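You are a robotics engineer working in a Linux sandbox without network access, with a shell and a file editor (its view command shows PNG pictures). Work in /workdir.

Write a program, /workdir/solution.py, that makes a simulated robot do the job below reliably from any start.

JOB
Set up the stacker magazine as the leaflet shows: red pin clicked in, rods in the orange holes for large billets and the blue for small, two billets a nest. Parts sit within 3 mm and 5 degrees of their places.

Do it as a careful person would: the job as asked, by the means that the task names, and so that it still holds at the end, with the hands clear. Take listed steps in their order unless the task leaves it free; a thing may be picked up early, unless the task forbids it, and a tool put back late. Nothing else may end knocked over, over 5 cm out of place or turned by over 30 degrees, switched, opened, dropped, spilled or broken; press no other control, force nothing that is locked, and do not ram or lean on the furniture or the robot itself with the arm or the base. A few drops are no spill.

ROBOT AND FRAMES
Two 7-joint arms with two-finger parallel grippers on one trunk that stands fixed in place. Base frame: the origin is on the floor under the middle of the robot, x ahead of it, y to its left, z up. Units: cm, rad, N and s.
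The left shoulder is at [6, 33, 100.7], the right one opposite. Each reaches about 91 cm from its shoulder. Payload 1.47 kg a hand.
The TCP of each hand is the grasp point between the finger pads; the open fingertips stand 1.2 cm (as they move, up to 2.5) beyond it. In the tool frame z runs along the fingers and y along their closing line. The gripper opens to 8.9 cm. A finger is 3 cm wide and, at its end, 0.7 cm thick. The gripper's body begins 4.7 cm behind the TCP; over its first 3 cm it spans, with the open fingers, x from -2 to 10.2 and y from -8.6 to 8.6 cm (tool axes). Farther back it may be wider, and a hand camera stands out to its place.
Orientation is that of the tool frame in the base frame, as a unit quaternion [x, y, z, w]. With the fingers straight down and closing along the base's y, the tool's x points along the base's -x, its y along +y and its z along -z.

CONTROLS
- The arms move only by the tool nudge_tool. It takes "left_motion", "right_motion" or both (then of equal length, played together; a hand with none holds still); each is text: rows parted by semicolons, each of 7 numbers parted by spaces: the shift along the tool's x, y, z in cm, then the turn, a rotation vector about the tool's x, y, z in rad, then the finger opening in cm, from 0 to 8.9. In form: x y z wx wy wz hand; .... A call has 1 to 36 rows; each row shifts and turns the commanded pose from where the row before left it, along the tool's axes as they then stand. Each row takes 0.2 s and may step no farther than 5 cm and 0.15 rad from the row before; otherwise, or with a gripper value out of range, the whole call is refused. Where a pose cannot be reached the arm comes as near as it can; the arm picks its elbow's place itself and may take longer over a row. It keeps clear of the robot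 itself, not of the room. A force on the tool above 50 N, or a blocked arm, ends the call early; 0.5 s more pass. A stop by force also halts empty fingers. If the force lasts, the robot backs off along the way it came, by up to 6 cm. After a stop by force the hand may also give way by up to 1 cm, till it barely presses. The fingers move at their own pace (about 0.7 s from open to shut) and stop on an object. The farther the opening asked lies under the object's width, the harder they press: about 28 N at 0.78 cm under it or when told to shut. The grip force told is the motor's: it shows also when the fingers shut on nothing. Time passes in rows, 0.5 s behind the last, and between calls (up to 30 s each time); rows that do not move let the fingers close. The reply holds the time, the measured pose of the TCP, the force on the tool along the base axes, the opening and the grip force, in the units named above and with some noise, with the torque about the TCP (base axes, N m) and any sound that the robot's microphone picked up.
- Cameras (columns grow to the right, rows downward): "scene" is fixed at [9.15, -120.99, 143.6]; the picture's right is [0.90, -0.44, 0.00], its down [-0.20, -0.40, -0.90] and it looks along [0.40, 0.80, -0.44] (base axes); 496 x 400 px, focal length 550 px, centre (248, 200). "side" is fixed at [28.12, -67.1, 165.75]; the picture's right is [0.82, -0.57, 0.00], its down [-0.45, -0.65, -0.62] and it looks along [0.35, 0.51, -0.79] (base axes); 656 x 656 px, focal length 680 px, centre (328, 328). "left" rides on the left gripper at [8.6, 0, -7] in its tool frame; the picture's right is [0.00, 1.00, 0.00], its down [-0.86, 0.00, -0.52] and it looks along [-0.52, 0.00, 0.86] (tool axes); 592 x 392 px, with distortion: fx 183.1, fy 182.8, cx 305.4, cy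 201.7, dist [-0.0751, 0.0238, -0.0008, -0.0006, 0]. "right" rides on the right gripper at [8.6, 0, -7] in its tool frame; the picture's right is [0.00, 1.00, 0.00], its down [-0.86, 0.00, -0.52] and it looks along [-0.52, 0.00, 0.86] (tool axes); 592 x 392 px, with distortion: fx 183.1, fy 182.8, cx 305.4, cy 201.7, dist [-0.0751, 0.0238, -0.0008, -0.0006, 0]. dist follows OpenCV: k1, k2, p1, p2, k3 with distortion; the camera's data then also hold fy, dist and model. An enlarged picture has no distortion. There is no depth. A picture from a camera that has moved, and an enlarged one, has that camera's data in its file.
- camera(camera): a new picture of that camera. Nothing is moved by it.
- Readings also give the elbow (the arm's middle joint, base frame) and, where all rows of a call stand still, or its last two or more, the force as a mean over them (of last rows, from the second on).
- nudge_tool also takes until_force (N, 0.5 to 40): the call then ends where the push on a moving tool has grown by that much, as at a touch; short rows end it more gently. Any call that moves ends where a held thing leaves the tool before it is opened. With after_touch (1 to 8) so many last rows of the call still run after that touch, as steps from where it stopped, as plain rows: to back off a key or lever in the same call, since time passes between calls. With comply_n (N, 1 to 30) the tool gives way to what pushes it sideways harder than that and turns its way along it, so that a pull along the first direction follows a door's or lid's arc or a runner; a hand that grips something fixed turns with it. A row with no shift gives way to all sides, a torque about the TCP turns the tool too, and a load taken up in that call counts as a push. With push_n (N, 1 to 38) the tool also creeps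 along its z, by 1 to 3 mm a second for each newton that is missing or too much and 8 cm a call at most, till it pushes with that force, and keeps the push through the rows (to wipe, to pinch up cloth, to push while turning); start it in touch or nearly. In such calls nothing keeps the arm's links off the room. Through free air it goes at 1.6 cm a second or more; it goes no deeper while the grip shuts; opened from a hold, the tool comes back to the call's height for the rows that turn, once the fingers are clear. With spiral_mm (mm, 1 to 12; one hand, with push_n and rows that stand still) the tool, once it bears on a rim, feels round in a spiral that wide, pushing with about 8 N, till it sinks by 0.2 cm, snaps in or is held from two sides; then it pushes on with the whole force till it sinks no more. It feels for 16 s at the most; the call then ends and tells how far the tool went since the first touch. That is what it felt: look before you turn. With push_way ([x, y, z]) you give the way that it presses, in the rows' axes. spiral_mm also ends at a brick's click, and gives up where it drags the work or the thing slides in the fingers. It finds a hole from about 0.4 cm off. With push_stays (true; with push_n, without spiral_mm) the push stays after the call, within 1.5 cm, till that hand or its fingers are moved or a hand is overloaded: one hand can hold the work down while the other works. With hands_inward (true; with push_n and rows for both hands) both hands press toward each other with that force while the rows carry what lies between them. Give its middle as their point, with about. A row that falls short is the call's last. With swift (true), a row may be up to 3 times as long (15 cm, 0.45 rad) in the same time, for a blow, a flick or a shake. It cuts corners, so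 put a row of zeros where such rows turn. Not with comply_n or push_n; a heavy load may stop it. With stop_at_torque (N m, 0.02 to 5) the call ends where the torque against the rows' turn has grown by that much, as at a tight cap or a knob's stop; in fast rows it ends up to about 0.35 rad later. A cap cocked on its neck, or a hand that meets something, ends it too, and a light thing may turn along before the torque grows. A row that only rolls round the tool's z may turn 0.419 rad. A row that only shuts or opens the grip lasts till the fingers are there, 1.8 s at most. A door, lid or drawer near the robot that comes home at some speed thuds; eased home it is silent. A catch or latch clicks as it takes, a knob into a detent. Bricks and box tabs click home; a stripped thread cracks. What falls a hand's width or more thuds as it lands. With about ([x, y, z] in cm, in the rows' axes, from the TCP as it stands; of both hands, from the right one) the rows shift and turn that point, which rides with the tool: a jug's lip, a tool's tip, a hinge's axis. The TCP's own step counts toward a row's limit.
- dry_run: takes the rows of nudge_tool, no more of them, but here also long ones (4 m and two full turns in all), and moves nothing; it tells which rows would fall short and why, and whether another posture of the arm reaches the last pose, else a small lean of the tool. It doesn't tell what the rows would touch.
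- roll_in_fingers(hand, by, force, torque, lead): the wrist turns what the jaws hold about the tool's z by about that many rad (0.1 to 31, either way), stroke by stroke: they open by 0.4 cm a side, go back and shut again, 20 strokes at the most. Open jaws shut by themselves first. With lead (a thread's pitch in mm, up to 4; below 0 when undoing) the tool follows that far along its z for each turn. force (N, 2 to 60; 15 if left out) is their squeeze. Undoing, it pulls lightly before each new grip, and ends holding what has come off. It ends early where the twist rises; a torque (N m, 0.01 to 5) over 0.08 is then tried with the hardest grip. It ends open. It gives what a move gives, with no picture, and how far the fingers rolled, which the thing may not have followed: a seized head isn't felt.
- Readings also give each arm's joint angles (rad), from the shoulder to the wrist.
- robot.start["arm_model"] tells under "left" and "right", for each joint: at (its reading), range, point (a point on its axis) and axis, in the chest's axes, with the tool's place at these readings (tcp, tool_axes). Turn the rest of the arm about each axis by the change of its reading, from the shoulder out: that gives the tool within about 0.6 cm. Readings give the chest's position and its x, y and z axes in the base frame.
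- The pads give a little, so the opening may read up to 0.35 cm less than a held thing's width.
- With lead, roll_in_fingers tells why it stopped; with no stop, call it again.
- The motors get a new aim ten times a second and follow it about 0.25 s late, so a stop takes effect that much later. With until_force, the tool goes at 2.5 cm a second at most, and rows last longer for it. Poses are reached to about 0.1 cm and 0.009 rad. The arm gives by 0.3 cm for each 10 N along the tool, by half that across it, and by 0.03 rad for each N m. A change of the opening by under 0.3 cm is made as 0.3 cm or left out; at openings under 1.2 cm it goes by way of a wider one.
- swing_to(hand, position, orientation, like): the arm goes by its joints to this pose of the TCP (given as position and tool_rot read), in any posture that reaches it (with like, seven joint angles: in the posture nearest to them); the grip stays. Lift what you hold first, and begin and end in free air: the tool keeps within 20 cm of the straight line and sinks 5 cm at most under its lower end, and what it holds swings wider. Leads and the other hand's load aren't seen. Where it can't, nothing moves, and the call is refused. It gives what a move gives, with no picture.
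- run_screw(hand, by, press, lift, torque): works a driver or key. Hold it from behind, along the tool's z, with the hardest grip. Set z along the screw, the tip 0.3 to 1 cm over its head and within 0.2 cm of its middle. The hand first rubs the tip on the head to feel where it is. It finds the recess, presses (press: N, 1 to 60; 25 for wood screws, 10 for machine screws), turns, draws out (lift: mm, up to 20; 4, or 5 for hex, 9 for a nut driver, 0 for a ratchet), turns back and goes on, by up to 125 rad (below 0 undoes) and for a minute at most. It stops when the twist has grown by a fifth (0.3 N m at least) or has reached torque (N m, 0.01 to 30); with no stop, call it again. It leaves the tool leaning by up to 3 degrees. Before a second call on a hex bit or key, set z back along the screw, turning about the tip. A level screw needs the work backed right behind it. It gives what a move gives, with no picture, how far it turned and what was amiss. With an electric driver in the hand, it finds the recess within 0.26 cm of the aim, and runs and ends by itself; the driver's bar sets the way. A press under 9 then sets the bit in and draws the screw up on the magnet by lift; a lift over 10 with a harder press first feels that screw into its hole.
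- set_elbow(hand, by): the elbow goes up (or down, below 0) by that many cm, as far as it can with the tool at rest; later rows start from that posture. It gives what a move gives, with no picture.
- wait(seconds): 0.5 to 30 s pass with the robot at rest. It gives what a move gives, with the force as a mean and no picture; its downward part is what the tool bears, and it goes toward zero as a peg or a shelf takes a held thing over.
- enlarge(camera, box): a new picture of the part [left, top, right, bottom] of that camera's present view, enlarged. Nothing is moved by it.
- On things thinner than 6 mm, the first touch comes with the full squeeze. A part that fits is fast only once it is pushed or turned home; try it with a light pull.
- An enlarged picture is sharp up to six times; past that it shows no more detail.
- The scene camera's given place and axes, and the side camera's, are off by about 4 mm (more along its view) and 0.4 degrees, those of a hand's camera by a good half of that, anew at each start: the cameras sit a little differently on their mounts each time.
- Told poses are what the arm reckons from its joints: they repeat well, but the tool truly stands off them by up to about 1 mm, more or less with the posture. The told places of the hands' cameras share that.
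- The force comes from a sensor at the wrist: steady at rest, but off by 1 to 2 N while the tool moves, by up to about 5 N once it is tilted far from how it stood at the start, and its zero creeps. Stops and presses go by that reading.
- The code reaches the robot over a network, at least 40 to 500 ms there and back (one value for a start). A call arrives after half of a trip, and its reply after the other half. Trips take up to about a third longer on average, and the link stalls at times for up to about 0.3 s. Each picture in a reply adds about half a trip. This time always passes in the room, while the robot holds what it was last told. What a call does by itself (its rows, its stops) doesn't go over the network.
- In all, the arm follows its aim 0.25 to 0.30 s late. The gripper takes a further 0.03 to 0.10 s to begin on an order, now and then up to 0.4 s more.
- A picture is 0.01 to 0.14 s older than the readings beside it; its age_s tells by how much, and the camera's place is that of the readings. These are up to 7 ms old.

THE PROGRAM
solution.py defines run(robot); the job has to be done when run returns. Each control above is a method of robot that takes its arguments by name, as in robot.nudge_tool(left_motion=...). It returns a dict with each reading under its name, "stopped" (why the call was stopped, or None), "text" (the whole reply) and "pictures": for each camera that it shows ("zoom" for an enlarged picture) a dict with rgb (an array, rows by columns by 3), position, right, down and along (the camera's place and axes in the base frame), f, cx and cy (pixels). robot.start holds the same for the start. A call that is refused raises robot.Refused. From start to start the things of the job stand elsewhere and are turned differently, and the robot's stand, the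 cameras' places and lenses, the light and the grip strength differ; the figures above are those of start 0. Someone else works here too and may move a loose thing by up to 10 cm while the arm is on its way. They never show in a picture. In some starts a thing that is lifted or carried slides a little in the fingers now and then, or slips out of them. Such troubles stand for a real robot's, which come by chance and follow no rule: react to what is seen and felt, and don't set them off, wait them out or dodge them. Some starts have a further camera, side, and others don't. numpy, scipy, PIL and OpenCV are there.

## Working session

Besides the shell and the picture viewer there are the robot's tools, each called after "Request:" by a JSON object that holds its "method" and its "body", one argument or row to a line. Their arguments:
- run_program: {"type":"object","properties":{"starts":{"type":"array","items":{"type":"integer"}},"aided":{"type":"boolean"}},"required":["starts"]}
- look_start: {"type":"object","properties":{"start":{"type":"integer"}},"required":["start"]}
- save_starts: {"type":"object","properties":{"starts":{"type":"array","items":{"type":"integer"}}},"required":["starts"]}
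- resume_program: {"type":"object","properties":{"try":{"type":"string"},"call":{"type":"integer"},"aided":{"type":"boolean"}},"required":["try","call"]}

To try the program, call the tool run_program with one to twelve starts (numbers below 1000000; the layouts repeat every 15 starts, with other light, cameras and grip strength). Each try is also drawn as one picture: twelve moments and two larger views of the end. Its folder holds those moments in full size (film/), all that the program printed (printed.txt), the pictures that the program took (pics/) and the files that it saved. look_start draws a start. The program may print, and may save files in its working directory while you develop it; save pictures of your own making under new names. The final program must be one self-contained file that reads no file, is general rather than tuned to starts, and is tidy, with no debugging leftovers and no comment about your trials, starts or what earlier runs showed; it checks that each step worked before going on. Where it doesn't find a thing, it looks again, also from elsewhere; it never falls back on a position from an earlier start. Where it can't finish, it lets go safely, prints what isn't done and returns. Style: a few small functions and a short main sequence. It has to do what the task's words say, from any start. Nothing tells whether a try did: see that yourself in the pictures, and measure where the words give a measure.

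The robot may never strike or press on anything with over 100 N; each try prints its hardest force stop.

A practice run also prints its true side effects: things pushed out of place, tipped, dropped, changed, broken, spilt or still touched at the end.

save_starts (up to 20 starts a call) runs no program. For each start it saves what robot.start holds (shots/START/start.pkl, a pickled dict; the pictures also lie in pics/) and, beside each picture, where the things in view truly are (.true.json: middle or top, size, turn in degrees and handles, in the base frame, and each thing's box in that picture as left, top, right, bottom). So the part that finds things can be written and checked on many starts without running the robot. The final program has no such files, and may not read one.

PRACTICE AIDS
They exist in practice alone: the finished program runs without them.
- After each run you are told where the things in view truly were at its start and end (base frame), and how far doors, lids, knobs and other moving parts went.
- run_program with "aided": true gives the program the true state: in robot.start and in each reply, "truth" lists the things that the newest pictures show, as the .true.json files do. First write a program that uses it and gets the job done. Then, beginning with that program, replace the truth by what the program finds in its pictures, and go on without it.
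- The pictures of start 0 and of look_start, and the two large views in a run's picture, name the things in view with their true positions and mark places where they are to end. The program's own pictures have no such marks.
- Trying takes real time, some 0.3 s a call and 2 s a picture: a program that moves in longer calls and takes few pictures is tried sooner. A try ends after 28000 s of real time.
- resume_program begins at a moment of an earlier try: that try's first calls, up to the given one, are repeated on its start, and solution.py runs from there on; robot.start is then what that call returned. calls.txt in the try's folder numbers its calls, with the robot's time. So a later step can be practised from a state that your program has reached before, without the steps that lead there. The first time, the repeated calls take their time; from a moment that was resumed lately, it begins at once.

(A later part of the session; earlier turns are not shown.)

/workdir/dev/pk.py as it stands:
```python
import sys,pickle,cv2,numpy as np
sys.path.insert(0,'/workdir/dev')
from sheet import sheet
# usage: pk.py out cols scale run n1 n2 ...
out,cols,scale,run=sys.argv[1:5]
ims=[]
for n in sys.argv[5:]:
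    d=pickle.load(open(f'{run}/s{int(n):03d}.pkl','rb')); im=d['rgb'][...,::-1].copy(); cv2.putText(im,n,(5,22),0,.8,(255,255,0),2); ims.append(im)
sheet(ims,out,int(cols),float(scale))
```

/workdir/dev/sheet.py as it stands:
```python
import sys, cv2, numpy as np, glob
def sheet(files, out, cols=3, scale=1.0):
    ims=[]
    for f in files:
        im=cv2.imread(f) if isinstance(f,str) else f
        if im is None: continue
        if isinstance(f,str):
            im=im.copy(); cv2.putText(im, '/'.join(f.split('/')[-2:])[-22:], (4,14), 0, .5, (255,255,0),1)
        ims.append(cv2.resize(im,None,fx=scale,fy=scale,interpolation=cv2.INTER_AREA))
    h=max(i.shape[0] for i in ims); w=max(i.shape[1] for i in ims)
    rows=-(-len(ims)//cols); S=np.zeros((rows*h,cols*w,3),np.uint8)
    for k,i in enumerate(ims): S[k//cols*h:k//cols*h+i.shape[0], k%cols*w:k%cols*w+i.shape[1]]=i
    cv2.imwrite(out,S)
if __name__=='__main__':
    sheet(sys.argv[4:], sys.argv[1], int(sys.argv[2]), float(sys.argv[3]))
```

```bash
cd /workdir; grep "DROP\|ODD\|TROUBLE\|left the tool" runs/021_start45/log.txt | cut -c1-130; echo; grep -n "DROP\|ODD\|TROUBLE\|left the tool\|SURVEY\|CLOSE" runs/021_start49/log.txt | cut -c1-130; A=$(grep -A1 DROP runs/021_start45/log.txt | grep -o '#[0-9]* shot' | tr -dc '0-9\n' | sed -n '6p'); python dev/pk.py tmp/a.png 1 1.1 runs/021_start45 $A;  B=$(sed -n '/SURVEY/,/CLOSE/p' runs/021_start49/log.txt | grep -o '#[0-9]* shot' | tr -dc '0-9\n' | head -4); python dev/pk.py tmp/b.png 2 1.0 runs/021_start49 $B
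```

```text
DROP rod 0 0 [76.31 19.4  94.92]
DROP rod 0 0 [71.68 24.05 94.9 ]
DROP rod 0.3 0 [68.92 18.14 94.96]
DROP rod 0.6 0 [72.59  3.89 94.95]
DROP rod 0.85 0 [71.62 -1.12 94.93]
DROP rod 0.85 0 [67.99  6.33 94.91]
DROP small billet 0 0 [ 63.89 -54.74  91.08]
TROUBLE a large billet has been moved
DROP small billet 0 55 [ 56.44 -16.48  91.16]
TROUBLE a large billet is not where it was

72:      #55 t109 l [76.46 28.74 94.43] y-8 t30 w0.36/0.3 F [ 0. -0. -1.]  E32 stopped in row 4 (left hand): the held thing left t
73:TROUBLE a rod was lost in lifting
115:      #86 t164 l [76.45 28.71 93.61] y-15 t30 w0.29/0.3 F [ 1.  0. -1.]  E33 stopped in row 4 (left hand): the held thing left
116:TROUBLE a rod was lost in lifting
226:DROP rod 0 0 [76.34 19.41 94.95]
240:DROP rod 0 0 [71.79 24.13 94.89]
255:DROP rod 0.3 0 [69.01 18.04 94.97]
266:      #196 t344 l [71.76 19.51 94.74] y-8 t30 w0.21/0.3 F [ 0. -0. -2.]  E29 stopped in row 5 (left hand): the held thing left
267:TROUBLE a rod was lost in lifting
282:DROP rod 0.85 0 [71.72 -1.21 94.96]
297:DROP rod 0.85 0 [68.12  6.24 94.81]
313:DROP small billet 0 0 [ 77.8  -42.26  91.15]
327:DROP large billet 0 0 [ 65.95 -34.47  91.05]
345:DROP small billet 0 55 [61.43 -9.6  91.15]
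364:DROP large billet 0 55 [ 55.15 -25.11  91.16]
380:DROP large billet 0.8 0 [ 69.06 -24.56  91.16]
382:SURVEY
416:CLOSE
417:ODD guide rod [74.6 22.2 77.2] 90 None
420:ODD guide rod [65.7 17.1 77.2] 90 None
423:ODD guide rod [69.9 14.6 74.6] 90 None
426:ODD guide rod [84.8  5.1 74.6] 90 None
427:TROUBLE the left arm found no way: it found no way there; nothing moved
```

View /workdir/tmp/a.png

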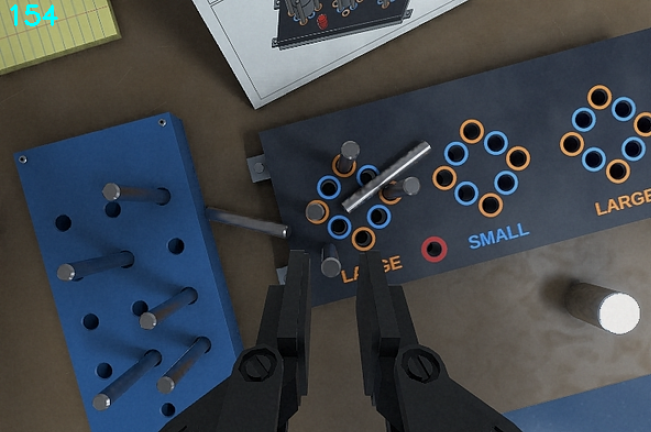

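View /workdir/tmp/b.png

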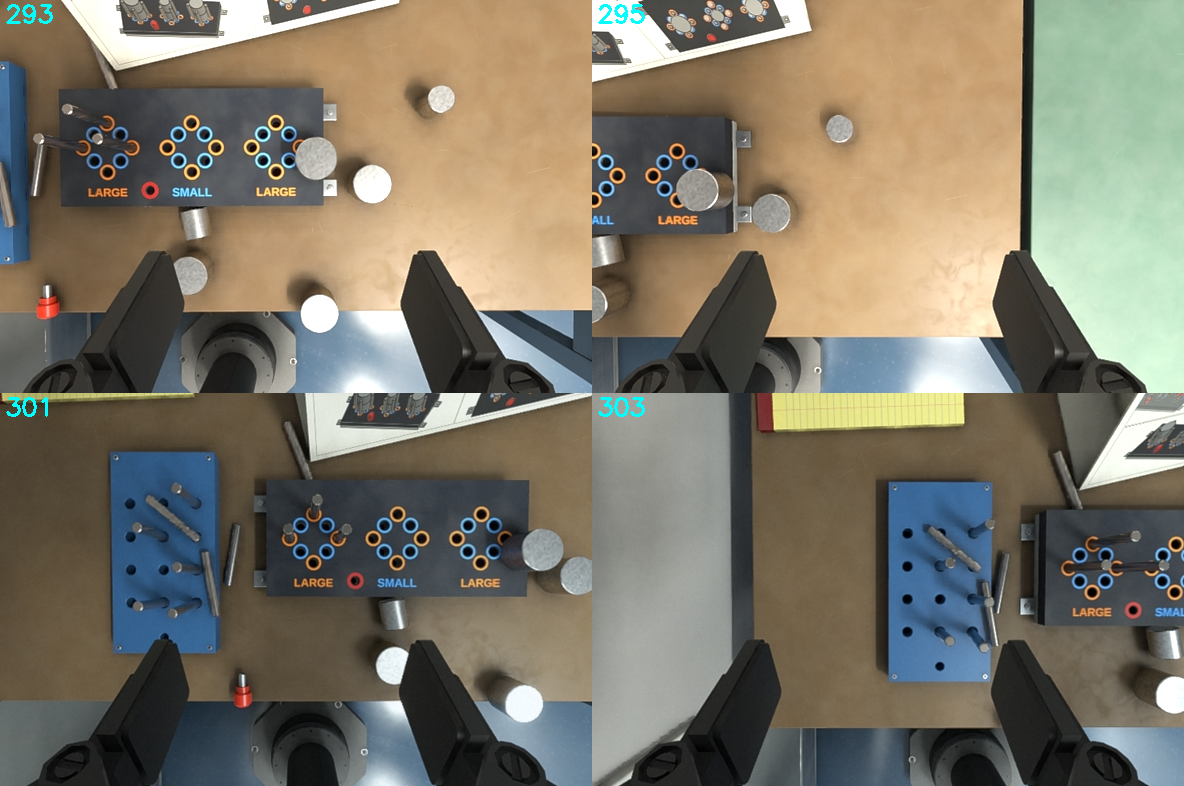

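```bash
cd /workdir; ls; ls src dev runs; wc -l src/*.py; cat src/a_head.py src/b_vision.py
```

```text
data
dev
pics
runs
shots
solution.py
src
src_v1
start0
tmp
dev:
base.py
build.py
devtail.py
ed.py
ev.sh
lg.sh
lib.py
m1.py
m2.py
m3.py
m4.py
mode_drop.py
mode_pin.py
pins.py
pk.py
sheet.py
t1.py
t10.py
t2.py
t3.py
t4.py
t5.py
t6.py
t7.py
t8.py
t9.py

runs:
002_start0
003_start0
004_start0
005_start15
005_start16
005_start17
005_start18
005_start19
005_start20
005_start21
005_start22
006_start20
006_start21
006_start22
006_start23
006_start24
006_start25
006_start26
006_start27
006_start28
006_start29
007_start30
008_start30
009_start30
010_start30
011_start30
012_start30
013_start30
014_start31
014_start38
015_start38
016_start38
016_start43
017_start32
017_start37
017_start38
017_start44
018_start32
019_start44
020_start38
020_start44
021_start45
021_start49

src:
a_head.py
b_vision.py
c_world.py
d_arm.py
e_plan.py
f_find.py
g_act.py
   94 src/a_head.py
  140 src/b_vision.py
  118 src/c_world.py
  159 src/d_arm.py
  181 src/e_plan.py
  135 src/f_find.py
  196 src/g_act.py
 1023 total
"""Sets up the stacker magazine: the red pin, four guide rods a nest, then two layers of billets."""
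import math
from dataclasses import dataclass, replace
from functools import cache
from itertools import product

import cv2
import numpy as np
from scipy.ndimage import median_filter
from scipy.optimize import least_squares
from scipy.spatial.transform import Rotation

DEG = math.pi / 180
UP = np.array([0.0, 0.0, 1.0])

# Sizes of the fixtures in cm; points on them are counted from their middles.
PLATE_SIZE, RACK_SIZE = (16.0, 35.7, 3.2), (28.0, 14.3, 2.5)
NESTS = np.array([(0, 11.44), (0, 0), (0, -11.44)])
ORANGE = 3.3 * np.array([(1, 0), (0, 1), (0, -1), (-1, 0)])
BLUE = 2.5 * math.sqrt(0.5) * np.array([(1, 1), (1, -1), (-1, 1), (-1, -1)])
RINGS = [(nest + hole, warmth) for nest in NESTS for holes, warmth in ((ORANGE, 1), (BLUE, -1)) for hole in holes]
RED_HOLE, LABEL = (-5.75, 5.72), (-6.1, 0.0)
TABS = [(x, y) for x in (-5.0, 5.0) for y in (-19.2, 19.2)]
RACK_HOLES = [(4.6 * i, 4.6 * j) for i in (-1.5, -0.5, 0.5, 1.5) for j in (-1, 0, 1)]
HOLE_DEPTH, RACK_DEPTH, PIN_SHAFT, WALL = 2.0, 2.1, 1.8, 67.0
# The pin's head, collar and shaft: paint (1 red, 2 grey) and outline as (distance from the head's end, radius).
PIN_OUTLINE = [(1, [(0, 0.95), (0.3, 1.2), (1.75, 1.2), (2.0, 1.0)]), (1, [(2.0, 0.85), (2.8, 0.85)]),
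               (2, [(2.8, 0.5), (4.6, 0.5)])]


@dataclass(frozen=True)
class Kind:
    """A sort of round part. Its grips, best first, are (distance of the pads from its top, its width there)."""
    name: str
    count: int
    radius: float
    length: float
    grips: tuple


PIN = Kind("pin", 1, 1.2, 4.6, ((0.3, 2.4), (-0.25, 2.4), (1.2, 2.4), (5.0, 1.0)))
ROD = Kind("rod", 12, 0.6, 9.0, ((1.1, 1.2),))
LARGE = Kind("large billet", 4, 2.6, 4.0, ((0.5, 5.2),))
SMALL = Kind("small billet", 2, 1.8, 4.0, ((0.3, 3.6),))


@dataclass(eq=False)
class Part:
    """A part, or a place for one: the middle of its top (the pin's head) and the way from foot to top."""
    kind: Kind
    top: np.ndarray
    axis: np.ndarray

    @property
    def lying(self):
        return abs(self.axis[2]) < 0.7

    @property
    def middle(self):
        return self.top - self.axis * self.kind.length / 2

    @property
    def bearing(self):
        return math.atan2(self.axis[1], self.axis[0])

    @property
    def half_height(self):
        return self.kind.radius if self.lying else self.kind.length / 2


class Trouble(Exception):
    """A step that did not work."""


def heading(yaw):
    return np.stack([np.cos(yaw), np.sin(yaw), np.zeros_like(yaw)], -1)


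def turned(points, yaw):
    return np.asarray(points) @ [[math.cos(yaw), math.sin(yaw)], [-math.sin(yaw), math.cos(yaw)]]


def on(pose, point, height=0.0):
    """The place in the base frame of a point on a fixture whose top has the pose (x, y, z, yaw)."""
    return np.append(pose[:2] + turned(point, pose[3]), pose[2] + height)


def at_height(place, height):
    return np.append(place[:2], height)


def apart(a, b):
    return math.dist(a[:2], b[:2])


# ---------------------------------------------------------------- seeing

class View:
    """A hand camera's picture, with the camera's place corrected by its mounting error."""

    def __init__(self, shot, mount):
        axes = np.column_stack([shot["right"], shot["down"], shot["along"]])
        self.shot = shot
        self.origin = shot["position"] + axes @ mount[:3]
        self.axes = axes @ Rotation.from_rotvec(mount[3:]).as_matrix()

    def pixels(self, points):
        local = (points - self.origin) @ self.axes
        return self.shot["f"] * local[..., :2] / np.maximum(local[..., 2:], 0.1) + (self.shot["cx"], self.shot["cy"])

    def towards(self, points, height):
        """Where the lines of sight to some places pass that height."""
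        rays = points - self.origin
        return self.origin + rays * (height - self.origin[2]) / rays[..., 2:]

    def colours(self, points):
        """Logarithms of red, green and blue at a 2-D array of places; NaN outside the picture."""
        pixels = self.pixels(points).astype(np.float32)
        image = np.log(self.shot["rgb"].astype(np.float32) + 15)
        return cv2.remap(image, pixels, None, cv2.INTER_LINEAR, borderValue=(math.nan,) * 3)


def grid(centre, half, step):
    """Places on a level rectangle round the centre, x along the rows and y along the columns."""
    xs, ys = (np.arange(-round(h / step), round(h / step) + 1) * step for h in np.broadcast_to(half, 2))
    return centre + np.stack(np.meshgrid(xs, ys, [0.0], indexing="ij"), -1)[:, :, 0]


def shifted(image, cells):
    """The image moved so that each cell holds what lay so many cells from it."""
    move = np.float32([[1, 0, -cells[1]], [0, 1, -cells[0]]])
    return cv2.warpAffine(image, move, image.shape[1::-1])


def peak(score):
    return np.unravel_index(np.argmax(score), score.shape)


def tones(colours):
    """Brightness and two hues, weighted so that edges of hue count as much as edges of shade."""
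    return colours @ np.float32([[0.33, 1.5, 1], [0.33, 0, -1], [0.33, -1.5, 0]])


def ring_map(view, places, step):
    """How well a painted ring fits at each place: up to 1 for an orange one, down to -1 for a blue one."""
    warmth = np.nan_to_num(np.exp(view.colours(places)) @ np.float32([1, 0, -1]))
    radius = np.linalg.norm(grid(0, 1.25, step), axis=-1)
    ring, disc = np.exp(-((radius - 0.89) / 0.17) ** 2), (radius < 1.26) / np.sum(radius < 1.26)
    kernel = disc * (ring - np.sum(ring * disc))
    spread = cv2.filter2D(warmth ** 2, -1, disc) - cv2.filter2D(warmth, -1, disc) ** 2
    return cv2.filter2D(warmth, -1, kernel) / np.sqrt((np.abs(spread) + 50) * np.sum(kernel * ring))


def edge_maps(view, places, step, count=12):
    """For each of some directions, how surely an edge faces that way at each place (0 to 1)."""
    image = cv2.GaussianBlur(tones(view.colours(places)), (0, 0), 0.8)
    gx, gy = np.nan_to_num(np.gradient(image, step, axis=(0, 1)))
    xx, xy, yy = (np.sum(a * b, -1) for a, b in ((gx, gx), (gx, gy), (gy, gy)))
    floor = (0.035 / step) ** 2
    for angle in np.arange(count) * math.pi / count:
        facing = (xx - yy) * math.cos(2 * angle) + 2 * xy * math.sin(2 * angle)
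        yield angle, np.maximum(facing / (xx + yy + floor), 0) ** 2


def circle_map(view, places, step, radius):
    """The share of a level circle round each place that runs along an edge."""
    return np.mean([shifted(edges, side * radius / step * heading(angle))
                    for angle, edges in edge_maps(view, places, step) for side in (1, -1)], 0)


def best_pose_of(pattern, places, step):
    """Where a pattern of (point, map) collects the most from its maps: that score and the pose."""
    pattern = [(point, cv2.GaussianBlur(cv2.dilate(score, None), (0, 0), 1)) for point, score in pattern]
    found = []
    for yaw in np.arange(-20, 21, 2) * DEG:
        score = np.mean([shifted(score, turned(point, yaw) / step) for point, score in pattern], 0)
        found.append((score.max(), np.append(places[peak(score)], yaw)))
    return max(found, key=lambda item: item[0])


def fit_circle(view, centre, radius):
    """Fits a level circle to the edge near the given one: centre, radius and the share that lies on the edge."""
    ways = heading(np.arange(60) * 6 * DEG)
    terms = np.column_stack([ways[:, :2], np.ones(len(ways))])
    for reach in (0.3, 0.2):
        offsets = np.arange(-reach, reach, 0.01)
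        profile = tones(view.colours(centre + (radius + offsets)[:, None] * ways[:, None]))
        slope = np.gradient(cv2.GaussianBlur(profile, (0, 0), 2.5, sigmaY=0.7), 0.01, axis=1)
        strength = np.nan_to_num(np.linalg.norm(slope, axis=-1))
        edge, clear = offsets[strength.argmax(1)], strength.max(1) > 0.3
        fit = least_squares(lambda p: (terms @ p - edge) * clear, np.zeros(3), loss="cauchy", f_scale=0.03)
        centre, radius = centre + (*fit.x[:2], 0), radius + fit.x[2]
    return centre, radius, np.mean(clear & (np.abs(fit.fun) < 0.07))


def find_circle(view, guess, radius, reach):
    """The middle of a level disc of that radius within reach of the guess, or None."""
    step = 0.03 + radius / 40
    places = grid(guess, reach + radius + 0.2, step)
    score = circle_map(view, places, step, radius) * (np.linalg.norm(places - guess, axis=-1) <= reach)
    centre, seen_radius, share = fit_circle(view, places[peak(score)], radius)
    good = score.max() > 0.3 and share > 0.55 and abs(seen_radius - radius) < 0.1 + radius / 25
    note('   circle', guess, 'off', (centre - guess)[:2], 'r %.3f of %.2f score %.2f share %.2f' % (seen_radius, radius, score.max(), share), good)  #DEV
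    return centre if good else None


def ring_sightings(view, plate):
    """The plate's rings that this view shows clearly, as (point on the plate, where it is seen)."""
    found = []
    for point, warmth in RINGS:
        places = grid(on(plate, point), 2.7, 0.03)
        score = warmth * ring_map(view, places, 0.03)[40:-40, 40:-40]
        if score.max() > 0.75:
            found.append((point, places[40:-40, 40:-40][peak(score)]))
    return found


def calibrate(shots, mount, plate):
    """Fits a camera's mounting error and the plate's pose to the rings in some of its pictures."""
    sightings = [(shot, ring_sightings(View(shot, mount), plate)) for shot in shots]
    sightings = [(shot, [point for point, _ in found], View(shot, mount).pixels(np.array([at for _, at in found])))
                 for shot, found in sightings if len(found) > 5]
    if len(sightings) < 3:
        raise Trouble("too few of the plate's rings were seen")

    def misfit(p):
        errors = [View(shot, p[:6]).pixels(np.array([on(p[6:], point) for point in points])) - pixels
                  for shot, points, pixels in sightings]
        return np.concatenate([*map(np.ravel, errors), p[:3] / 0.3, p[3:6] / 0.005])

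    fit = least_squares(misfit, np.concatenate([mount, plate]), loss="soft_l1", f_scale=0.7)
    note('calibrate', fit.x, [len(s[1]) for s in sightings], np.sqrt(np.mean(fit.fun[:-6]**2)))  #DEV
    return fit.x[:6], fit.x[6:]
```

```bash
cd /workdir; cat src/c_world.py src/d_arm.py
```

```text
# ---------------------------------------------------------------- the bench

class Bench:
    """What is known to be on the bench."""

    def __init__(self, plate):
        self.plate, self.rack = plate, None
        self.height = plate[2] - PLATE_SIZE[2]
        self.leaflet = (np.zeros(1), np.full(1, 1e3))
        self.loose, self.placed = [], []

    def fixtures(self):
        """Upright blocks, as (x, y, top, yaw, half length, half width, radius of the corners)."""
        blocks = [(*pose, size[0] / 2, size[1] / 2, 0) for pose, size in
                  ((self.plate, PLATE_SIZE), (self.rack, RACK_SIZE)) if pose is not None]
        return blocks + [(*on(self.plate, tab, 0.7 - PLATE_SIZE[2]), self.plate[3], 1.2, 1.4, 0) for tab in TABS]

    def blocks(self, without=None):
        blocks = self.fixtures()
        for part in self.loose + self.placed:
            if part is not without:
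                shape = (part.kind.length / 2, part.kind.radius, 0) if part.lying else (0, 0, part.kind.radius)
                blocks.append((*(part.middle + part.half_height * UP), part.bearing, *shape))
        return blocks

    def clearance(self, points, blocks):
        """How far each point is from the blocks, the wall and the leaflet, which leans back from its foot."""
        x, y, z = np.moveaxis(points, -1, 0)
        room = np.interp(y, *self.leaflet) + (z - self.height) * math.tan(20 * DEG) - x - 0.5
        room = np.minimum(room, self.plate[1] + WALL - 1 - y)
        for bx, by, top, yaw, length, width, radius in blocks:
            c, s = math.cos(yaw), math.sin(yaw)
            along, across = np.abs((x - bx) * c + (y - by) * s) - length, np.abs((y - by) * c - (x - bx) * s) - width
            aside = np.hypot(np.maximum(along, 0), np.maximum(across, 0)) + np.minimum(np.maximum(along, across), 0)
            room = np.minimum(room, np.maximum(aside - radius, z - top))
        return room

    def floor(self, place):
        """The height of the bench, plate or rack at a place."""
        tops = [block[2] for block in self.fixtures()[:2]
                if self.clearance(np.array([*place[:2], self.height]), [block]) < 0]
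        return max(tops, default=self.height)

    def hidden(self, view, places):
        """Which of some places lie behind the plate, the rack or the leaflet."""
        behind = np.zeros(places.shape[:-1], bool)
        for block in self.fixtures()[:2]:
            if block[2] > places[..., 2].max():
                behind |= self.clearance(view.towards(places, block[2] - 0.01), [block]) < 0
        return behind


def leaflet_foot(views, bench):
    """For each y, the x at which the white leaflet behind the plate begins."""
    places = grid(on(bench.plate, (22, 0), -PLATE_SIZE[2]), (14, 45), 0.5)
    white = np.zeros(places.shape[:2], np.uint8)
    for view in views:
        plain = np.nanmedian(view.colours(grid(view.origin * (1, 1, 0) + bench.height * UP, 18, 1)).min(-1))
        white |= view.colours(places).min(-1) > plain + 0.45
    _, labels, stats, _ = cv2.connectedComponentsWithStats(white)
    behind_plate = np.bincount(labels[:, 60:-60].ravel(), minlength=len(stats))
    behind_plate[0] = 0
    white = (labels == behind_plate.argmax()) & (behind_plate.max() > 50)
    foot = np.where(white.any(0), places[white.argmax(0), 0, 0], 1e3)
    return places[0, :, 1], median_filter(foot, 25)


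def redness(colours):
    """Red less green, for its brightness: about 0.1 on the bench and 0.6 on the pin."""
    return np.nan_to_num(np.tanh((colours[..., 0] - colours[..., 1]) / 2))


def pin_shadow(view, pin, centre, step, size):
    """The pin as the view would show it on a level grid round the centre: masks of its red and its grey."""
    side = np.cross(pin.axis, UP) if pin.lying else np.array([1.0, 0, 0])
    circle = heading(np.arange(24) * 15 * DEG)[:, :2] @ [side, np.cross(pin.axis, side)]
    image = np.zeros((2 * size + 1,) * 2, np.uint8)
    for paint, outline in PIN_OUTLINE[::1 if (view.origin - pin.middle) @ pin.axis < 0 else -1]:
        points = np.concatenate([pin.top - depth * pin.axis + radius * circle for depth, radius in outline])
        cells = (view.towards(points, centre[2]) - centre)[:, 1::-1] / step + size
        cv2.fillConvexPoly(image, cv2.convexHull(np.int32(cells * 16)), paint, shift=4)
    return np.float32(np.dstack([image == 1, image == 2]))


def fit_pin(view, bench, poses):
    """Shifts each of some poses of the pin to fit the colours; gives the best overlap (0 to 1) and that pin."""
    step, size, centre = 0.05, 75, poses[0].top - 1.3 * poses[0].axis
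    places = grid(centre, 5.5, step)
    colours = view.colours(places)
    ring = np.linalg.norm(view.towards(places, bench.plate[2]) - on(bench.plate, RED_HOLE), axis=-1) < 1.3
    shown = ~(ring | bench.hidden(view, places) | np.isnan(colours[..., 0]))
    red = np.clip((redness(colours) - 0.27) / 0.08, -1, 1) * shown
    coolness = np.nan_to_num(colours[..., 2] - colours[..., 0])
    grey = np.clip((coolness - np.median(coolness) - 0.12) / 0.1, -1, 1) * shown
    evidence, found = np.float32(np.dstack([red, 0.6 * grey])), []
    for pin in poses:
        score = cv2.matchTemplate(evidence, pin_shadow(view, pin, centre, step, size), cv2.TM_CCORR)
        found.append((score.max(), replace(pin, top=pin.top + places[size:-size, size:-size][peak(score)] - centre)))
    score, pin = max(found, key=lambda item: item[0])
    return score / (max(np.sum(red > 0), 4.5 / step ** 2) + 1 / step ** 2), pin


def loose_pin(view, bench, guess):
    """The pin, lying or standing on its head, whose red is near the guess: overlap and pin."""
    floor = np.append(guess[:2], bench.floor(guess))
    poses = [Part(PIN, floor + PIN.radius * UP + 1.3 * axis, axis) for axis in heading(np.arange(120) * 3 * DEG)]
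    return fit_pin(view, bench, poses + [Part(PIN, floor, -UP)])


def pins_in(view, bench):
    """The red patches of a view that could be the pin, as (overlap, pin)."""
    places = grid(on(bench.plate, (0, 0), PIN.radius - PLATE_SIZE[2]), (35, 75), 0.2)
    red = (redness(view.colours(places)) > 0.3) & (bench.clearance(places, []) > 0)
    _, labels, stats, _ = cv2.connectedComponentsWithStats(np.uint8(red))
    patches = [places[labels == n].mean(0) for n, area in enumerate(stats[:, 4] * 0.2 ** 2) if 2.5 < area < 20]
    return [loose_pin(view, bench, view.towards(patch, bench.floor(patch) + PIN.radius)) for patch in patches]


# ---------------------------------------------------------------- the arms

WIDE, NARROW = [130, 85, 480, 317], [155, 100, 455, 300]
WIDEST, WRIST = 8.9, 24.66
USUAL, LEVEL = 30 * DEG, 55 * DEG


def frame(yaw, tilt):
    """Tool axes of a hand that points down, leant by tilt towards yaw, the side that its camera is on."""
    ahead, c, s = heading(yaw), np.cos(tilt)[..., None], np.sin(tilt)[..., None]
    return np.stack([c * ahead + s * UP, np.cross(ahead, UP), s * ahead - c * UP], -1)


def wrapped(angle):
    return (angle + math.pi) % (2 * math.pi) - math.pi


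def fingertip(opening):
    return np.interp(opening, [0, 2.4, 3.6, 5.2, 7, 8.9], [2.5, 2.53, 2.48, 2.26, 1.85, 1.22])


def patch(corner, along, across):
    counts = [math.ceil(np.linalg.norm(side) / 0.9) + 1 for side in (along, across)]
    return np.array([np.add(corner, np.multiply(along, a) + np.multiply(across, b))
                     for a in np.linspace(0, 1, counts[0]) for b in np.linspace(0, 1, counts[1])])


@cache
def hand_points(opening):
    """Points on the hand in the tool frame: those of the fingers, and those of the rest."""
    y, z, elbow = opening / 2, fingertip(opening), 5.3 + 0.37 * opening
    finger = np.concatenate([patch((-1.5, y, z), (3, 0, 0), (0, 0, -5)),
                             patch((-1.5, y + 0.7, z), (3, 0, 0), (0, 0.5, -3.2)),
                             patch((-1.5, y + 1.7, z - 3.3), (3, 0, 0), (0, 0, -1.7))])
    link = patch((-0.6, y + 1.7, z - 4.5), (1.2, 0, 0), (0, elbow - y - 1.7, 0.8 - z))
    rest = [patch((x0, -half, z0), (x1 - x0, 0, z1 - z0), (0, 2 * half, 0)) for x0, z0, x1, z1, half in (
        (2.4, -4.4, -2.4, -4.4, 5), (-2.4, -4.4, -3.7, -14.5, 5), (-5.6, -8.2, -5.6, -12.3, 1.7),
        (-4.7, -14.5, -4.7, -29, 3.5), (2.4, -4.7, 10.2, -4.7, 1.7), (10.2, -4.7, 10.8, -9, 1.7))]
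    return np.concatenate([finger, finger * (1, -1, 1)]), np.concatenate([link, link * (1, -1, 1), *rest])


class Arm:
    def __init__(self, robot, side):
        self.robot, self.side, self.sign = robot, side, 1 if side == "left" else -1
        self.model = {name: np.array(values) for name, values in robot.start["arm_model"][side].items()}
        self.chest = np.array(robot.start["chest position"]), np.transpose(robot.start["chest axes"])
        self.shoulder = self.links(self.model["at"])[0][1]
        self.mount, self.opening, self.heard = np.zeros(6), WIDEST, ""
        self.keep_from(self.shoulder[1] + 15)
        self.read(robot.start)

    def keep_from(self, wall):
        """Sets the y of the wall on the left, and a resting place that is clear of it and of the other arm."""
        self.wall = wall if self.side == "left" else math.inf
        self.home = np.array([34, min(self.shoulder[1], self.wall - 23), self.shoulder[2] + 7])

    def read(self, reply):
        self.stopped, self.heard = reply.get("stopped"), self.heard + (reply.get("heard") or "")
        self.tcp, self.force, self.joints = (np.array(reply[f"{self.side}_{name}"], float)
                                             for name in ("position", "contact_force", "joint angles"))
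        self.width, self.axes = reply[self.side + "_width"], Rotation.from_quat(reply[self.side + "_tool_rot"]).as_matrix()
        self.reply = reply  #DEV

    def azimuth(self, place):
        return math.atan2(place[1] - self.shoulder[1], place[0] - self.shoulder[0])

    def spare_reach(self, tcp, axes):
        """How much farther the arm could stretch in that pose; 0 where the wrist is too near the wall's door handle."""
        wrist = tcp - WRIST * axes[:, 2]
        along, across, aside = (wrist - self.shoulder) @ axes[:, ::-1]
        clear = wrist[1] < self.wall - np.interp(wrist[0], (64, 68), (20, 14))
        return (64.9 - math.hypot(along, math.hypot(across, aside) - 7.63)) * clear

    def links(self, joints):
        """At some joint angles: a point on each joint followed by the TCP, and the tool's axes."""
        (shift, turn), points = self.chest, []
        rotations = Rotation.from_rotvec(self.model["axis"] * (joints - self.model["at"])[:, None]).as_matrix()
        for point, rotation in zip(self.model["point"], rotations):
            points.append(turn @ point + shift)
            turn = turn @ rotation
            shift = points[-1] - turn @ point
        return points + [turn @ self.model["tcp"] + shift], turn @ self.model["tool_axes"].T

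    def posture(self, tcp, axes, guess):
        """Joint angles for a pose: the arm as untwisted as may be, and its bulging forearm clear of the wall."""
        def misfit(joints):
            points, seen = self.links(joints)
            elbow = points[3][1] - self.wall + np.interp(points[3][0], (8, 20), (16, 21))
            return [*(points[7] - tcp), *(30 * (seen - axes).ravel()), 0.15 * joints[2], 0.1 * joints[4], 0.08 * max(elbow, 0)]

        limits = self.model["range"].T * 0.97
        return least_squares(misfit, np.clip(guess, *limits), bounds=limits).x

    def play(self, steps, **options):
        """Plays steps of the tool; tells whether they ran to their end."""
        rows = "; ".join(" ".join(f"{v:.5f}" for v in (*step, self.opening)) for step in steps)
        self.read(self.robot.nudge_tool(**{self.side + "_motion": rows}, **options))
        note_move(self, options)  #DEV
        return not self.stopped

    def stay(self, rows=1, **options):
        return self.play([np.zeros(6)] * rows, **options)

    def grip(self, opening):
        self.opening = float(np.clip(opening, 0, WIDEST))
        self.stay()

    def spread(self, opening=WIDEST):
        if abs(self.opening - opening) > 0.2:
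            self.grip(opening)

    def move(self, tcp, axes=None, **options):
        """Goes a short way straight to a pose; tells whether it got there."""
        turn = np.zeros(3) if axes is None else Rotation.from_matrix(self.axes.T @ axes).as_rotvec()
        count = math.ceil(max(np.linalg.norm(tcp - self.tcp) / 3.5, np.linalg.norm(turn) / 0.12, 1))
        step = self.axes.T @ (tcp - self.tcp) / count
        steps = [(*Rotation.from_rotvec(-turn * n / count).apply(step), *turn / count) for n in range(count)]
        return self.play(steps + [np.zeros(6)], **options) and np.linalg.norm(tcp - self.tcp) < 0.8

    def rise(self, height):
        return self.tcp[2] > height - 0.5 or self.move(at_height(self.tcp, height))

    def swing(self, tcp, axes, joints):
        """Goes by the joints to a posture, in stages where the hand would sag or stray from the straight line."""
        middle, chord = (self.joints + joints) / 2, (self.tcp + tcp) / 2
        points, between = self.links(middle)
        if apart(points[7], chord) > 3 or points[7][2] < min(self.tcp[2], tcp[2]) - 0.8:
            self.swing(chord, between, self.posture(chord, between, middle))
            return self.swing(tcp, axes, joints)
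        try:
            self.read(self.robot.swing_to(hand=self.side, position=tcp.tolist(), like=joints.tolist(),
                                          orientation=Rotation.from_matrix(axes).as_quat().tolist()))
        except self.robot.Refused as refusal:
            raise Trouble(f"the {self.side} arm found no way: {refusal}")
        note_move(self, dict(swing=round(float(np.abs(joints - self.joints).max()), 2)))  #DEV
        if self.stopped:
            raise Trouble(f"the {self.side} hand was stopped on its way")

    def travel(self, tcp, yaw, tilt):
        """Goes to a pose that is high enough for nothing to be in the way; it rises first."""
        axes = frame(yaw, tilt)
        if np.linalg.norm(tcp - self.tcp) + 20 * np.linalg.norm(axes - self.axes) > 3:
            self.rise(min(tcp[2], self.home[2] - 13))
            azimuth = self.azimuth(tcp - WRIST * axes[:, 2])
            guess = [-self.sign * azimuth, 0.3, 0, 1.8, 0, 1.3 - 1.6 * tilt, self.sign * wrapped(yaw - azimuth)]
            self.swing(tcp, axes, self.posture(tcp, axes, guess))

    def park(self):
        self.travel(self.home, 0.0, 0.0)

    def shot(self, box=NARROW):
        shot = self.robot.enlarge(camera=self.side, box=box)["pictures"]["zoom"]
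        note_shot(self, shot)  #DEV
        return shot

    def look(self, box=NARROW):
        return View(self.shot(box), self.mount)
```

```bash
cd /workdir; cat src/e_plan.py src/f_find.py
```

```text
# ---------------------------------------------------------------- choosing how to take and put a part

@dataclass(eq=False)
class Hold:
    """A part's top and axis in the tool frame, its width between the pads, and the tilt at which it is taken."""
    top: np.ndarray
    axis: np.ndarray
    width: float
    tilt: float
    cost: float

    @property
    def wide(self):
        return min(1.5 * self.width + 0.9, self.width + 2.2)

    @property
    def loose(self):
        return self.width + 0.9


@dataclass
class Pose:
    """The hand's yaw and tilt at a part, and how far above its place the part is."""
    cost: float
    yaw: float = 0.0
    tilt: float = 0.0
    rise: float = 0.0

    @property
    def axes(self):
        return frame(self.yaw, self.tilt)

    def tcp(self, hold, part):
        return part.top - self.axes @ hold.top + self.rise * UP


@dataclass
class Move:
    cost: float
    arm: Arm
    hold: Hold
    part: Part
    taking: Pose
    place: Part = None
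    putting: Pose = None


def carry_height(bench, kind=None):
    """The height of the TCP at which a hand, and what it holds, passes over everything."""
    return bench.height + 17 + (3.8 if kind is ROD else 0)


def holds(bench, part):
    """The ways to hold a part: across it, or end to end if it lies and is short."""
    kind = part.kind

    def hold(yaw, tilt, point, width, cost):
        axes = frame(yaw, tilt * DEG)
        tcp = point - 1.1 * axes[:, 2]
        lowest = np.min(tcp[2] + hand_points(width)[0] @ axes[2])
        tcp[2] += max(0, part.middle[2] - part.half_height + 0.25 - lowest)
        return Hold(axes.T @ (part.top - tcp), axes.T @ part.axis, width, tilt * DEG, cost)

    if not part.lying:
        depth, width = kind.grips[0]
        return [hold(0, tilt, part.top - depth * part.axis, width, 0)
                for tilt in ((20, 25, 30, 40, 50) if part.axis[2] > 0 else (65,))]
    found = [hold(part.bearing + (turn + skew) * DEG, tilt, part.top - depth * part.axis, width,
                  0.4 * rank + 0.1 * abs(skew))
             for rank, (depth, width) in enumerate(kind.grips)
             for turn in (0, 180) for skew in (0, -12, 12) for tilt in (-25, -15, 20, 30)]
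    for yaw in np.append(part.bearing + np.array([90, -90]) * DEG, bench.plate[3] + np.arange(4) * 90 * DEG):
        skew = abs(heading(yaw) @ part.axis)
        if skew < 0.5 and kind.length < 6:
            for tilt, shift in product((0, 15, 20), np.arange(-1.2, 1.3, 0.2)):
                ends = hold(yaw, tilt, part.middle + shift * heading(yaw), round(kind.length + 0.5 * skew, 1),
                            3 + 2 * skew + 10 * abs(shift))
                foot = ends.top - kind.length * ends.axis
                if abs(foot[0]) < 1.8 and foot[2] < fingertip(ends.width):
                    found.append(ends)
    return found


def orientations(bench, hold, part):
    """The yaws and tilts at which a part in that hold stands or lies as it should."""
    for tilt in hold.tilt + np.array([-90, 0, 90]) * DEG:
        axis = frame(0.0, tilt) @ hold.axis
        if -31 * DEG < tilt < 81 * DEG and abs(axis[2] - part.axis[2]) < 1e-3:
            yaws = ([part.bearing - math.atan2(axis[1], axis[0])] if part.lying
                    else bench.plate[3] + np.arange(48) * 7.5 * DEG)
            yield from ((yaw, tilt) for yaw in yaws)


def best_pose(arm, bench, hold, part, opening, without, slack=0.0):
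    """The hand's best pose for having a part at its place in that hold, or up to slack above it."""
    azimuth, poses = arm.azimuth(part.top), []
    for yaw, tilt in orientations(bench, hold, part):
        turn, axes = wrapped(yaw - azimuth), frame(yaw, tilt)
        tcp = part.top - axes @ hold.top
        above = at_height(tcp, carry_height(bench, part.kind))
        spare = min(arm.spare_reach(tcp, axes), arm.spare_reach(above, axes) + 0.5)
        if spare > 1 and abs(turn) < (1.2 if tilt > LEVEL else 2.8):
            poses.append(Pose(0.4 * turn ** 2 + 1.5 * abs(tilt - USUAL) + 3 / min(spare, 6), azimuth + turn, tilt))
    if not poses:
        return Pose(math.inf)
    blocks = [block for block in bench.blocks(without) if apart(block, part.top) < 32 + block[5]]
    fingers, body = hand_points(opening)
    points = np.concatenate([fingers, hand_points(hold.width)[0], body])
    margin = np.where(np.arange(len(points)) < 2 * len(fingers), 0, 0.4)
    best = Pose(math.inf)
    for rise in np.arange(0, slack + 0.1, 0.25)[::-1]:
        for pose in sorted(poses, key=lambda pose: pose.cost):
            if pose.cost + 3 * rise + 1 / 1.2 >= best.cost:
                break
            hand = pose.tcp(hold, part) + rise * UP + points @ pose.axes.T
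            room = min(np.min(bench.clearance(hand, blocks) - margin), 1.2)
            cost = pose.cost + 3 * rise + 1 / max(room, 0.01)
            if room <= 0.1 or np.min(hand[:, 2] - margin) < bench.height + 0.15:
                poses.remove(pose)
            elif cost < best.cost:
                best = Pose(cost, pose.yaw, pose.tilt, rise)
    return best


def takings(arms, bench, parts):
    """All ways to take one of the parts; a hand leaves to the other one the rods that are near to that."""
    for arm in arms:
        for part in parts:
            for hold in holds(bench, part):
                pose = best_pose(arm, bench, hold, part, hold.wide, part)
                favour = 0.1 * apart(part.top, arm.shoulder * (1, -1, 1)) if part.kind is ROD else 0
                if pose.cost < math.inf:
                    yield Move(pose.cost + hold.cost - favour, arm, hold, part, pose)


def slack_at(bench, place):
    """How far above its place a part may be let go: a billet as soon as the rods guide it."""
    if place.kind in (LARGE, SMALL) and bench.floor(place.top) > bench.height:
        return bench.plate[2] - HOLE_DEPTH + ROD.length - 1.2 - (place.top[2] - place.kind.length)
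    return 1.0 if place.lying else 0.0


def best_move(bench, moves, place):
    """The best of some ways to take a part, completed by a way to put it in that place; or None."""
    found, known = [], {}
    for move in moves:
        key = (move.arm, move.hold.tilt, *move.hold.top.round(2), *move.hold.axis.round(2))
        if key not in known:
            known[key] = best_pose(move.arm, bench, move.hold, place, move.hold.loose, move.part, slack_at(bench, place))
        if known[key].cost < math.inf:
            found.append(replace(move, cost=move.cost + known[key].cost, place=place, putting=known[key]))
    return min(found, key=lambda move: move.cost, default=None)


def resting_places(bench, kind):
    """Free places where a part can be put down to be taken anew; the pin lies so that it can't roll off."""
    if kind is ROD:
        places = [Part(kind, on(bench.rack, hole, kind.length - RACK_DEPTH), UP) for hole in RACK_HOLES]
        return [place for place in places if all(apart(place.top, part.top) > 2 for part in bench.loose)]
    spots = [on(bench.plate, (-15.5, y), -PLATE_SIZE[2]) for y in sorted(range(-24, 25, 3), key=lambda y: abs(y - 6))]
    spots = [spot for spot in spots if bench.clearance(spot - 5 * UP, bench.blocks()) > kind.radius + 2]
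    if kind is PIN:
        return [Part(kind, spot + kind.radius * UP + axis * kind.length / 2, axis)
                for axis in heading(np.array([0, 45, -45, 90, -90]) * DEG) for spot in spots]
    return [Part(kind, spot + kind.length * UP, UP) for spot in spots]


def plan(arms, bench, ways, goal):
    """The best of some ways to take a part, on to the goal or else to where it is better taken from; or None."""
    moves = list(ways)
    direct, found = best_move(bench, moves, goal), []
    for place in resting_places(bench, goal.kind) if moves and not direct else ():
        onward = best_move(bench, takings(arms, bench, [place]), goal)
        first = onward and best_move(bench, moves, place)
        if first:
            found.append((first.cost + onward.cost, first))
        if len(found) == 4:
            break
    return direct or min(found, key=lambda item: item[0], default=(0, None))[1]


# ---------------------------------------------------------------- looking over the bench

# Where the left hand looks down from, round by round, as (x, y from the bench's middle); the right hand mirrors it.
LOOKOUTS = [[(62, 14), (66, 40)], [(54, 24), (54, 42)], [(69, 20), (70, 34)]]


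def overview(arms, middle, spots):
    """Wide pictures of both hands from above some spots, as (arm, picture)."""
    shots = []
    for arm in sorted(arms, key=lambda arm: -apart(arm.tcp, arm.home)):
        make_way(arms, arm)
        for x, y in spots:
            arm.travel(np.array([x, middle + y * arm.sign, arm.home[2] - 1]), 0.0, USUAL)
            arm.spread()
            shots.append((arm, arm.shot(WIDE)))
    return shots


def make_way(arms, arm):
    for other in arms:
        if other is not arm:
            other.park()


def find_plate(views):
    """The plate's pose, roughly, from the pattern of its rings; or None."""
    found = []
    for depth in np.arange(34, 50, 1.3):
        places = grid(np.array([70, 0, views[0].origin[2] - depth]), (22, 45), 0.25)
        rings = np.array([ring_map(view, places, 0.25) for view in views])
        maps = {1: rings.max(0), -1: -rings.min(0)}
        found.append(best_pose_of([(point, maps[warmth]) for point, warmth in RINGS], places, 0.25))
    score, plate = max(found, key=lambda item: item[0])
    note('plate', score, plate)  #DEV
    return plate if score > 0.5 else None


def find_rack(views, bench):
    """The rack's pose from the pattern of its rods' tops; or None."""
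    height = RACK_SIZE[2] - RACK_DEPTH + ROD.length
    places = grid(on(bench.plate, (0, 0), height - PLATE_SIZE[2]), (20, 55), 0.1)
    tops = np.max([circle_map(view, places, 0.1, ROD.radius) for view in views], 0)
    tops *= np.linalg.norm(places - bench.plate[:3], axis=-1) > 24
    score, rack = best_pose_of([(hole, tops) for hole in RACK_HOLES], places, 0.1)
    note('rack', score, rack)  #DEV
    return rack - (0, 0, height - RACK_SIZE[2], 0) if score > 0.55 else None


def study_plate(arms, plate, shots):
    """Each hand views the plate from three sides, which tells how its camera sits; gives the plate's pose."""
    poses = []
    for arm in sorted(arms, key=lambda arm: -apart(arm.tcp, arm.home)):
        make_way(arms, arm)
        target = on(plate, (0, 6 * arm.sign))
        azimuth, own = arm.azimuth(target), [shot for owner, shot in shots if owner is arm]
        spot = arm.shoulder + min(apart(target, arm.shoulder) - 3, 69) * heading(azimuth)
        spot[2] = plate[2] + 15
        for turn, tilt in ((-75, 25), (0, 45), (75, 25)):
            arm.travel(spot, azimuth + turn * DEG, tilt * DEG)
            own.append(arm.shot())
        arm.mount, pose = calibrate(own, *calibrate(own, arm.mount, plate))
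        poses.append(pose)
    return np.mean(poses, 0)


def billets_in(views, bench, kind):
    """Billets of a kind that stand on the bench, as (score, billet)."""
    places = grid(on(bench.plate, (0, 0), kind.length - PLATE_SIZE[2]), (30, 75), 0.15)
    score = np.max([circle_map(view, places, 0.15, kind.radius - 0.03) for view in views], 0)
    score *= bench.clearance(places - 3 * UP, bench.fixtures()[:2]) > 0
    found = []
    for _ in range(kind.count):
        found.append((score.max(), Part(kind, places[peak(score)], UP)))
        score *= np.linalg.norm(places - found[-1][1].top, axis=-1) > 3
    return found


def rods_in(views, bench):
    """Rods that stand in the rack, as (score, rod)."""
    rods = [Part(ROD, on(bench.rack, hole, ROD.length - RACK_DEPTH), UP) for hole in RACK_HOLES]
    return [(max(circle_map(view, grid(rod.top, 1.4, 0.08), 0.08, ROD.radius).max() for view in views), rod)
            for rod in rods]


def take_stock(views, bench):
    """Notes the loose parts that the views show; tells whether that is all of them."""
    bench.loose, whole = [], True
    for kind in (PIN, ROD, LARGE, SMALL):
        left = kind.count - sum(part.kind is kind for part in bench.placed)
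        if left:
            found = ([pin for view in views for pin in pins_in(view, bench)] if kind is PIN else
                     rods_in(views, bench) if kind is ROD else billets_in(views, bench, kind))
            note('stock', kind.name, left, *['%.2f %s' % (s, p.top[:2].round(1)) for s, p in found])  #DEV
            parts = [part for score, part in sorted(found, key=lambda item: -item[0])[:left] if score > 0.68]
            bench.loose += parts
            whole &= len(parts) == left
    return whole


def survey(arms, bench):
    """Looks for the loose parts, from further spots as long as some are missing; gives the views."""
    views = []
    for spots in LOOKOUTS:
        views += [View(shot, arm.mount) for arm, shot in overview(arms, bench.plate[1], spots)]
        if bench.rack is None:
            bench.leaflet, bench.rack = leaflet_foot(views, bench), find_rack(views, bench)
        if bench.rack is not None and take_stock(views, bench):
            break
    if bench.rack is None:
        raise Trouble("the rack of rods was not found")
    return views


def label_kind(views, bench, nest):
    """The billets that a nest is for: its label is orange for large and blue for small."""
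    places = grid(on(bench.plate, nest + LABEL), (0.5, 2), 0.05)
    warmth = np.nansum([np.exp(view.colours(places)) @ (1, 0, -1) for view in views], 0)
    note('label', warmth.mean())  #DEV
    return LARGE if np.sum(warmth ** 3) > 0 else SMALL


def find_bench(arms):
    """Looks for the magazine's plate, to which all else is related, and measures its pose."""
    shots = []
    for x in (62, 54, 69):
        shots += overview(arms, 0.0, [(x, 19)])
        plate = find_plate([View(shot, arm.mount) for arm, shot in shots])
        if plate is not None:
            for arm in arms:
                arm.keep_from(plate[1] + WALL)
            return Bench(study_plate(arms, plate, shots))
    raise Trouble("the magazine's plate was not found")
```

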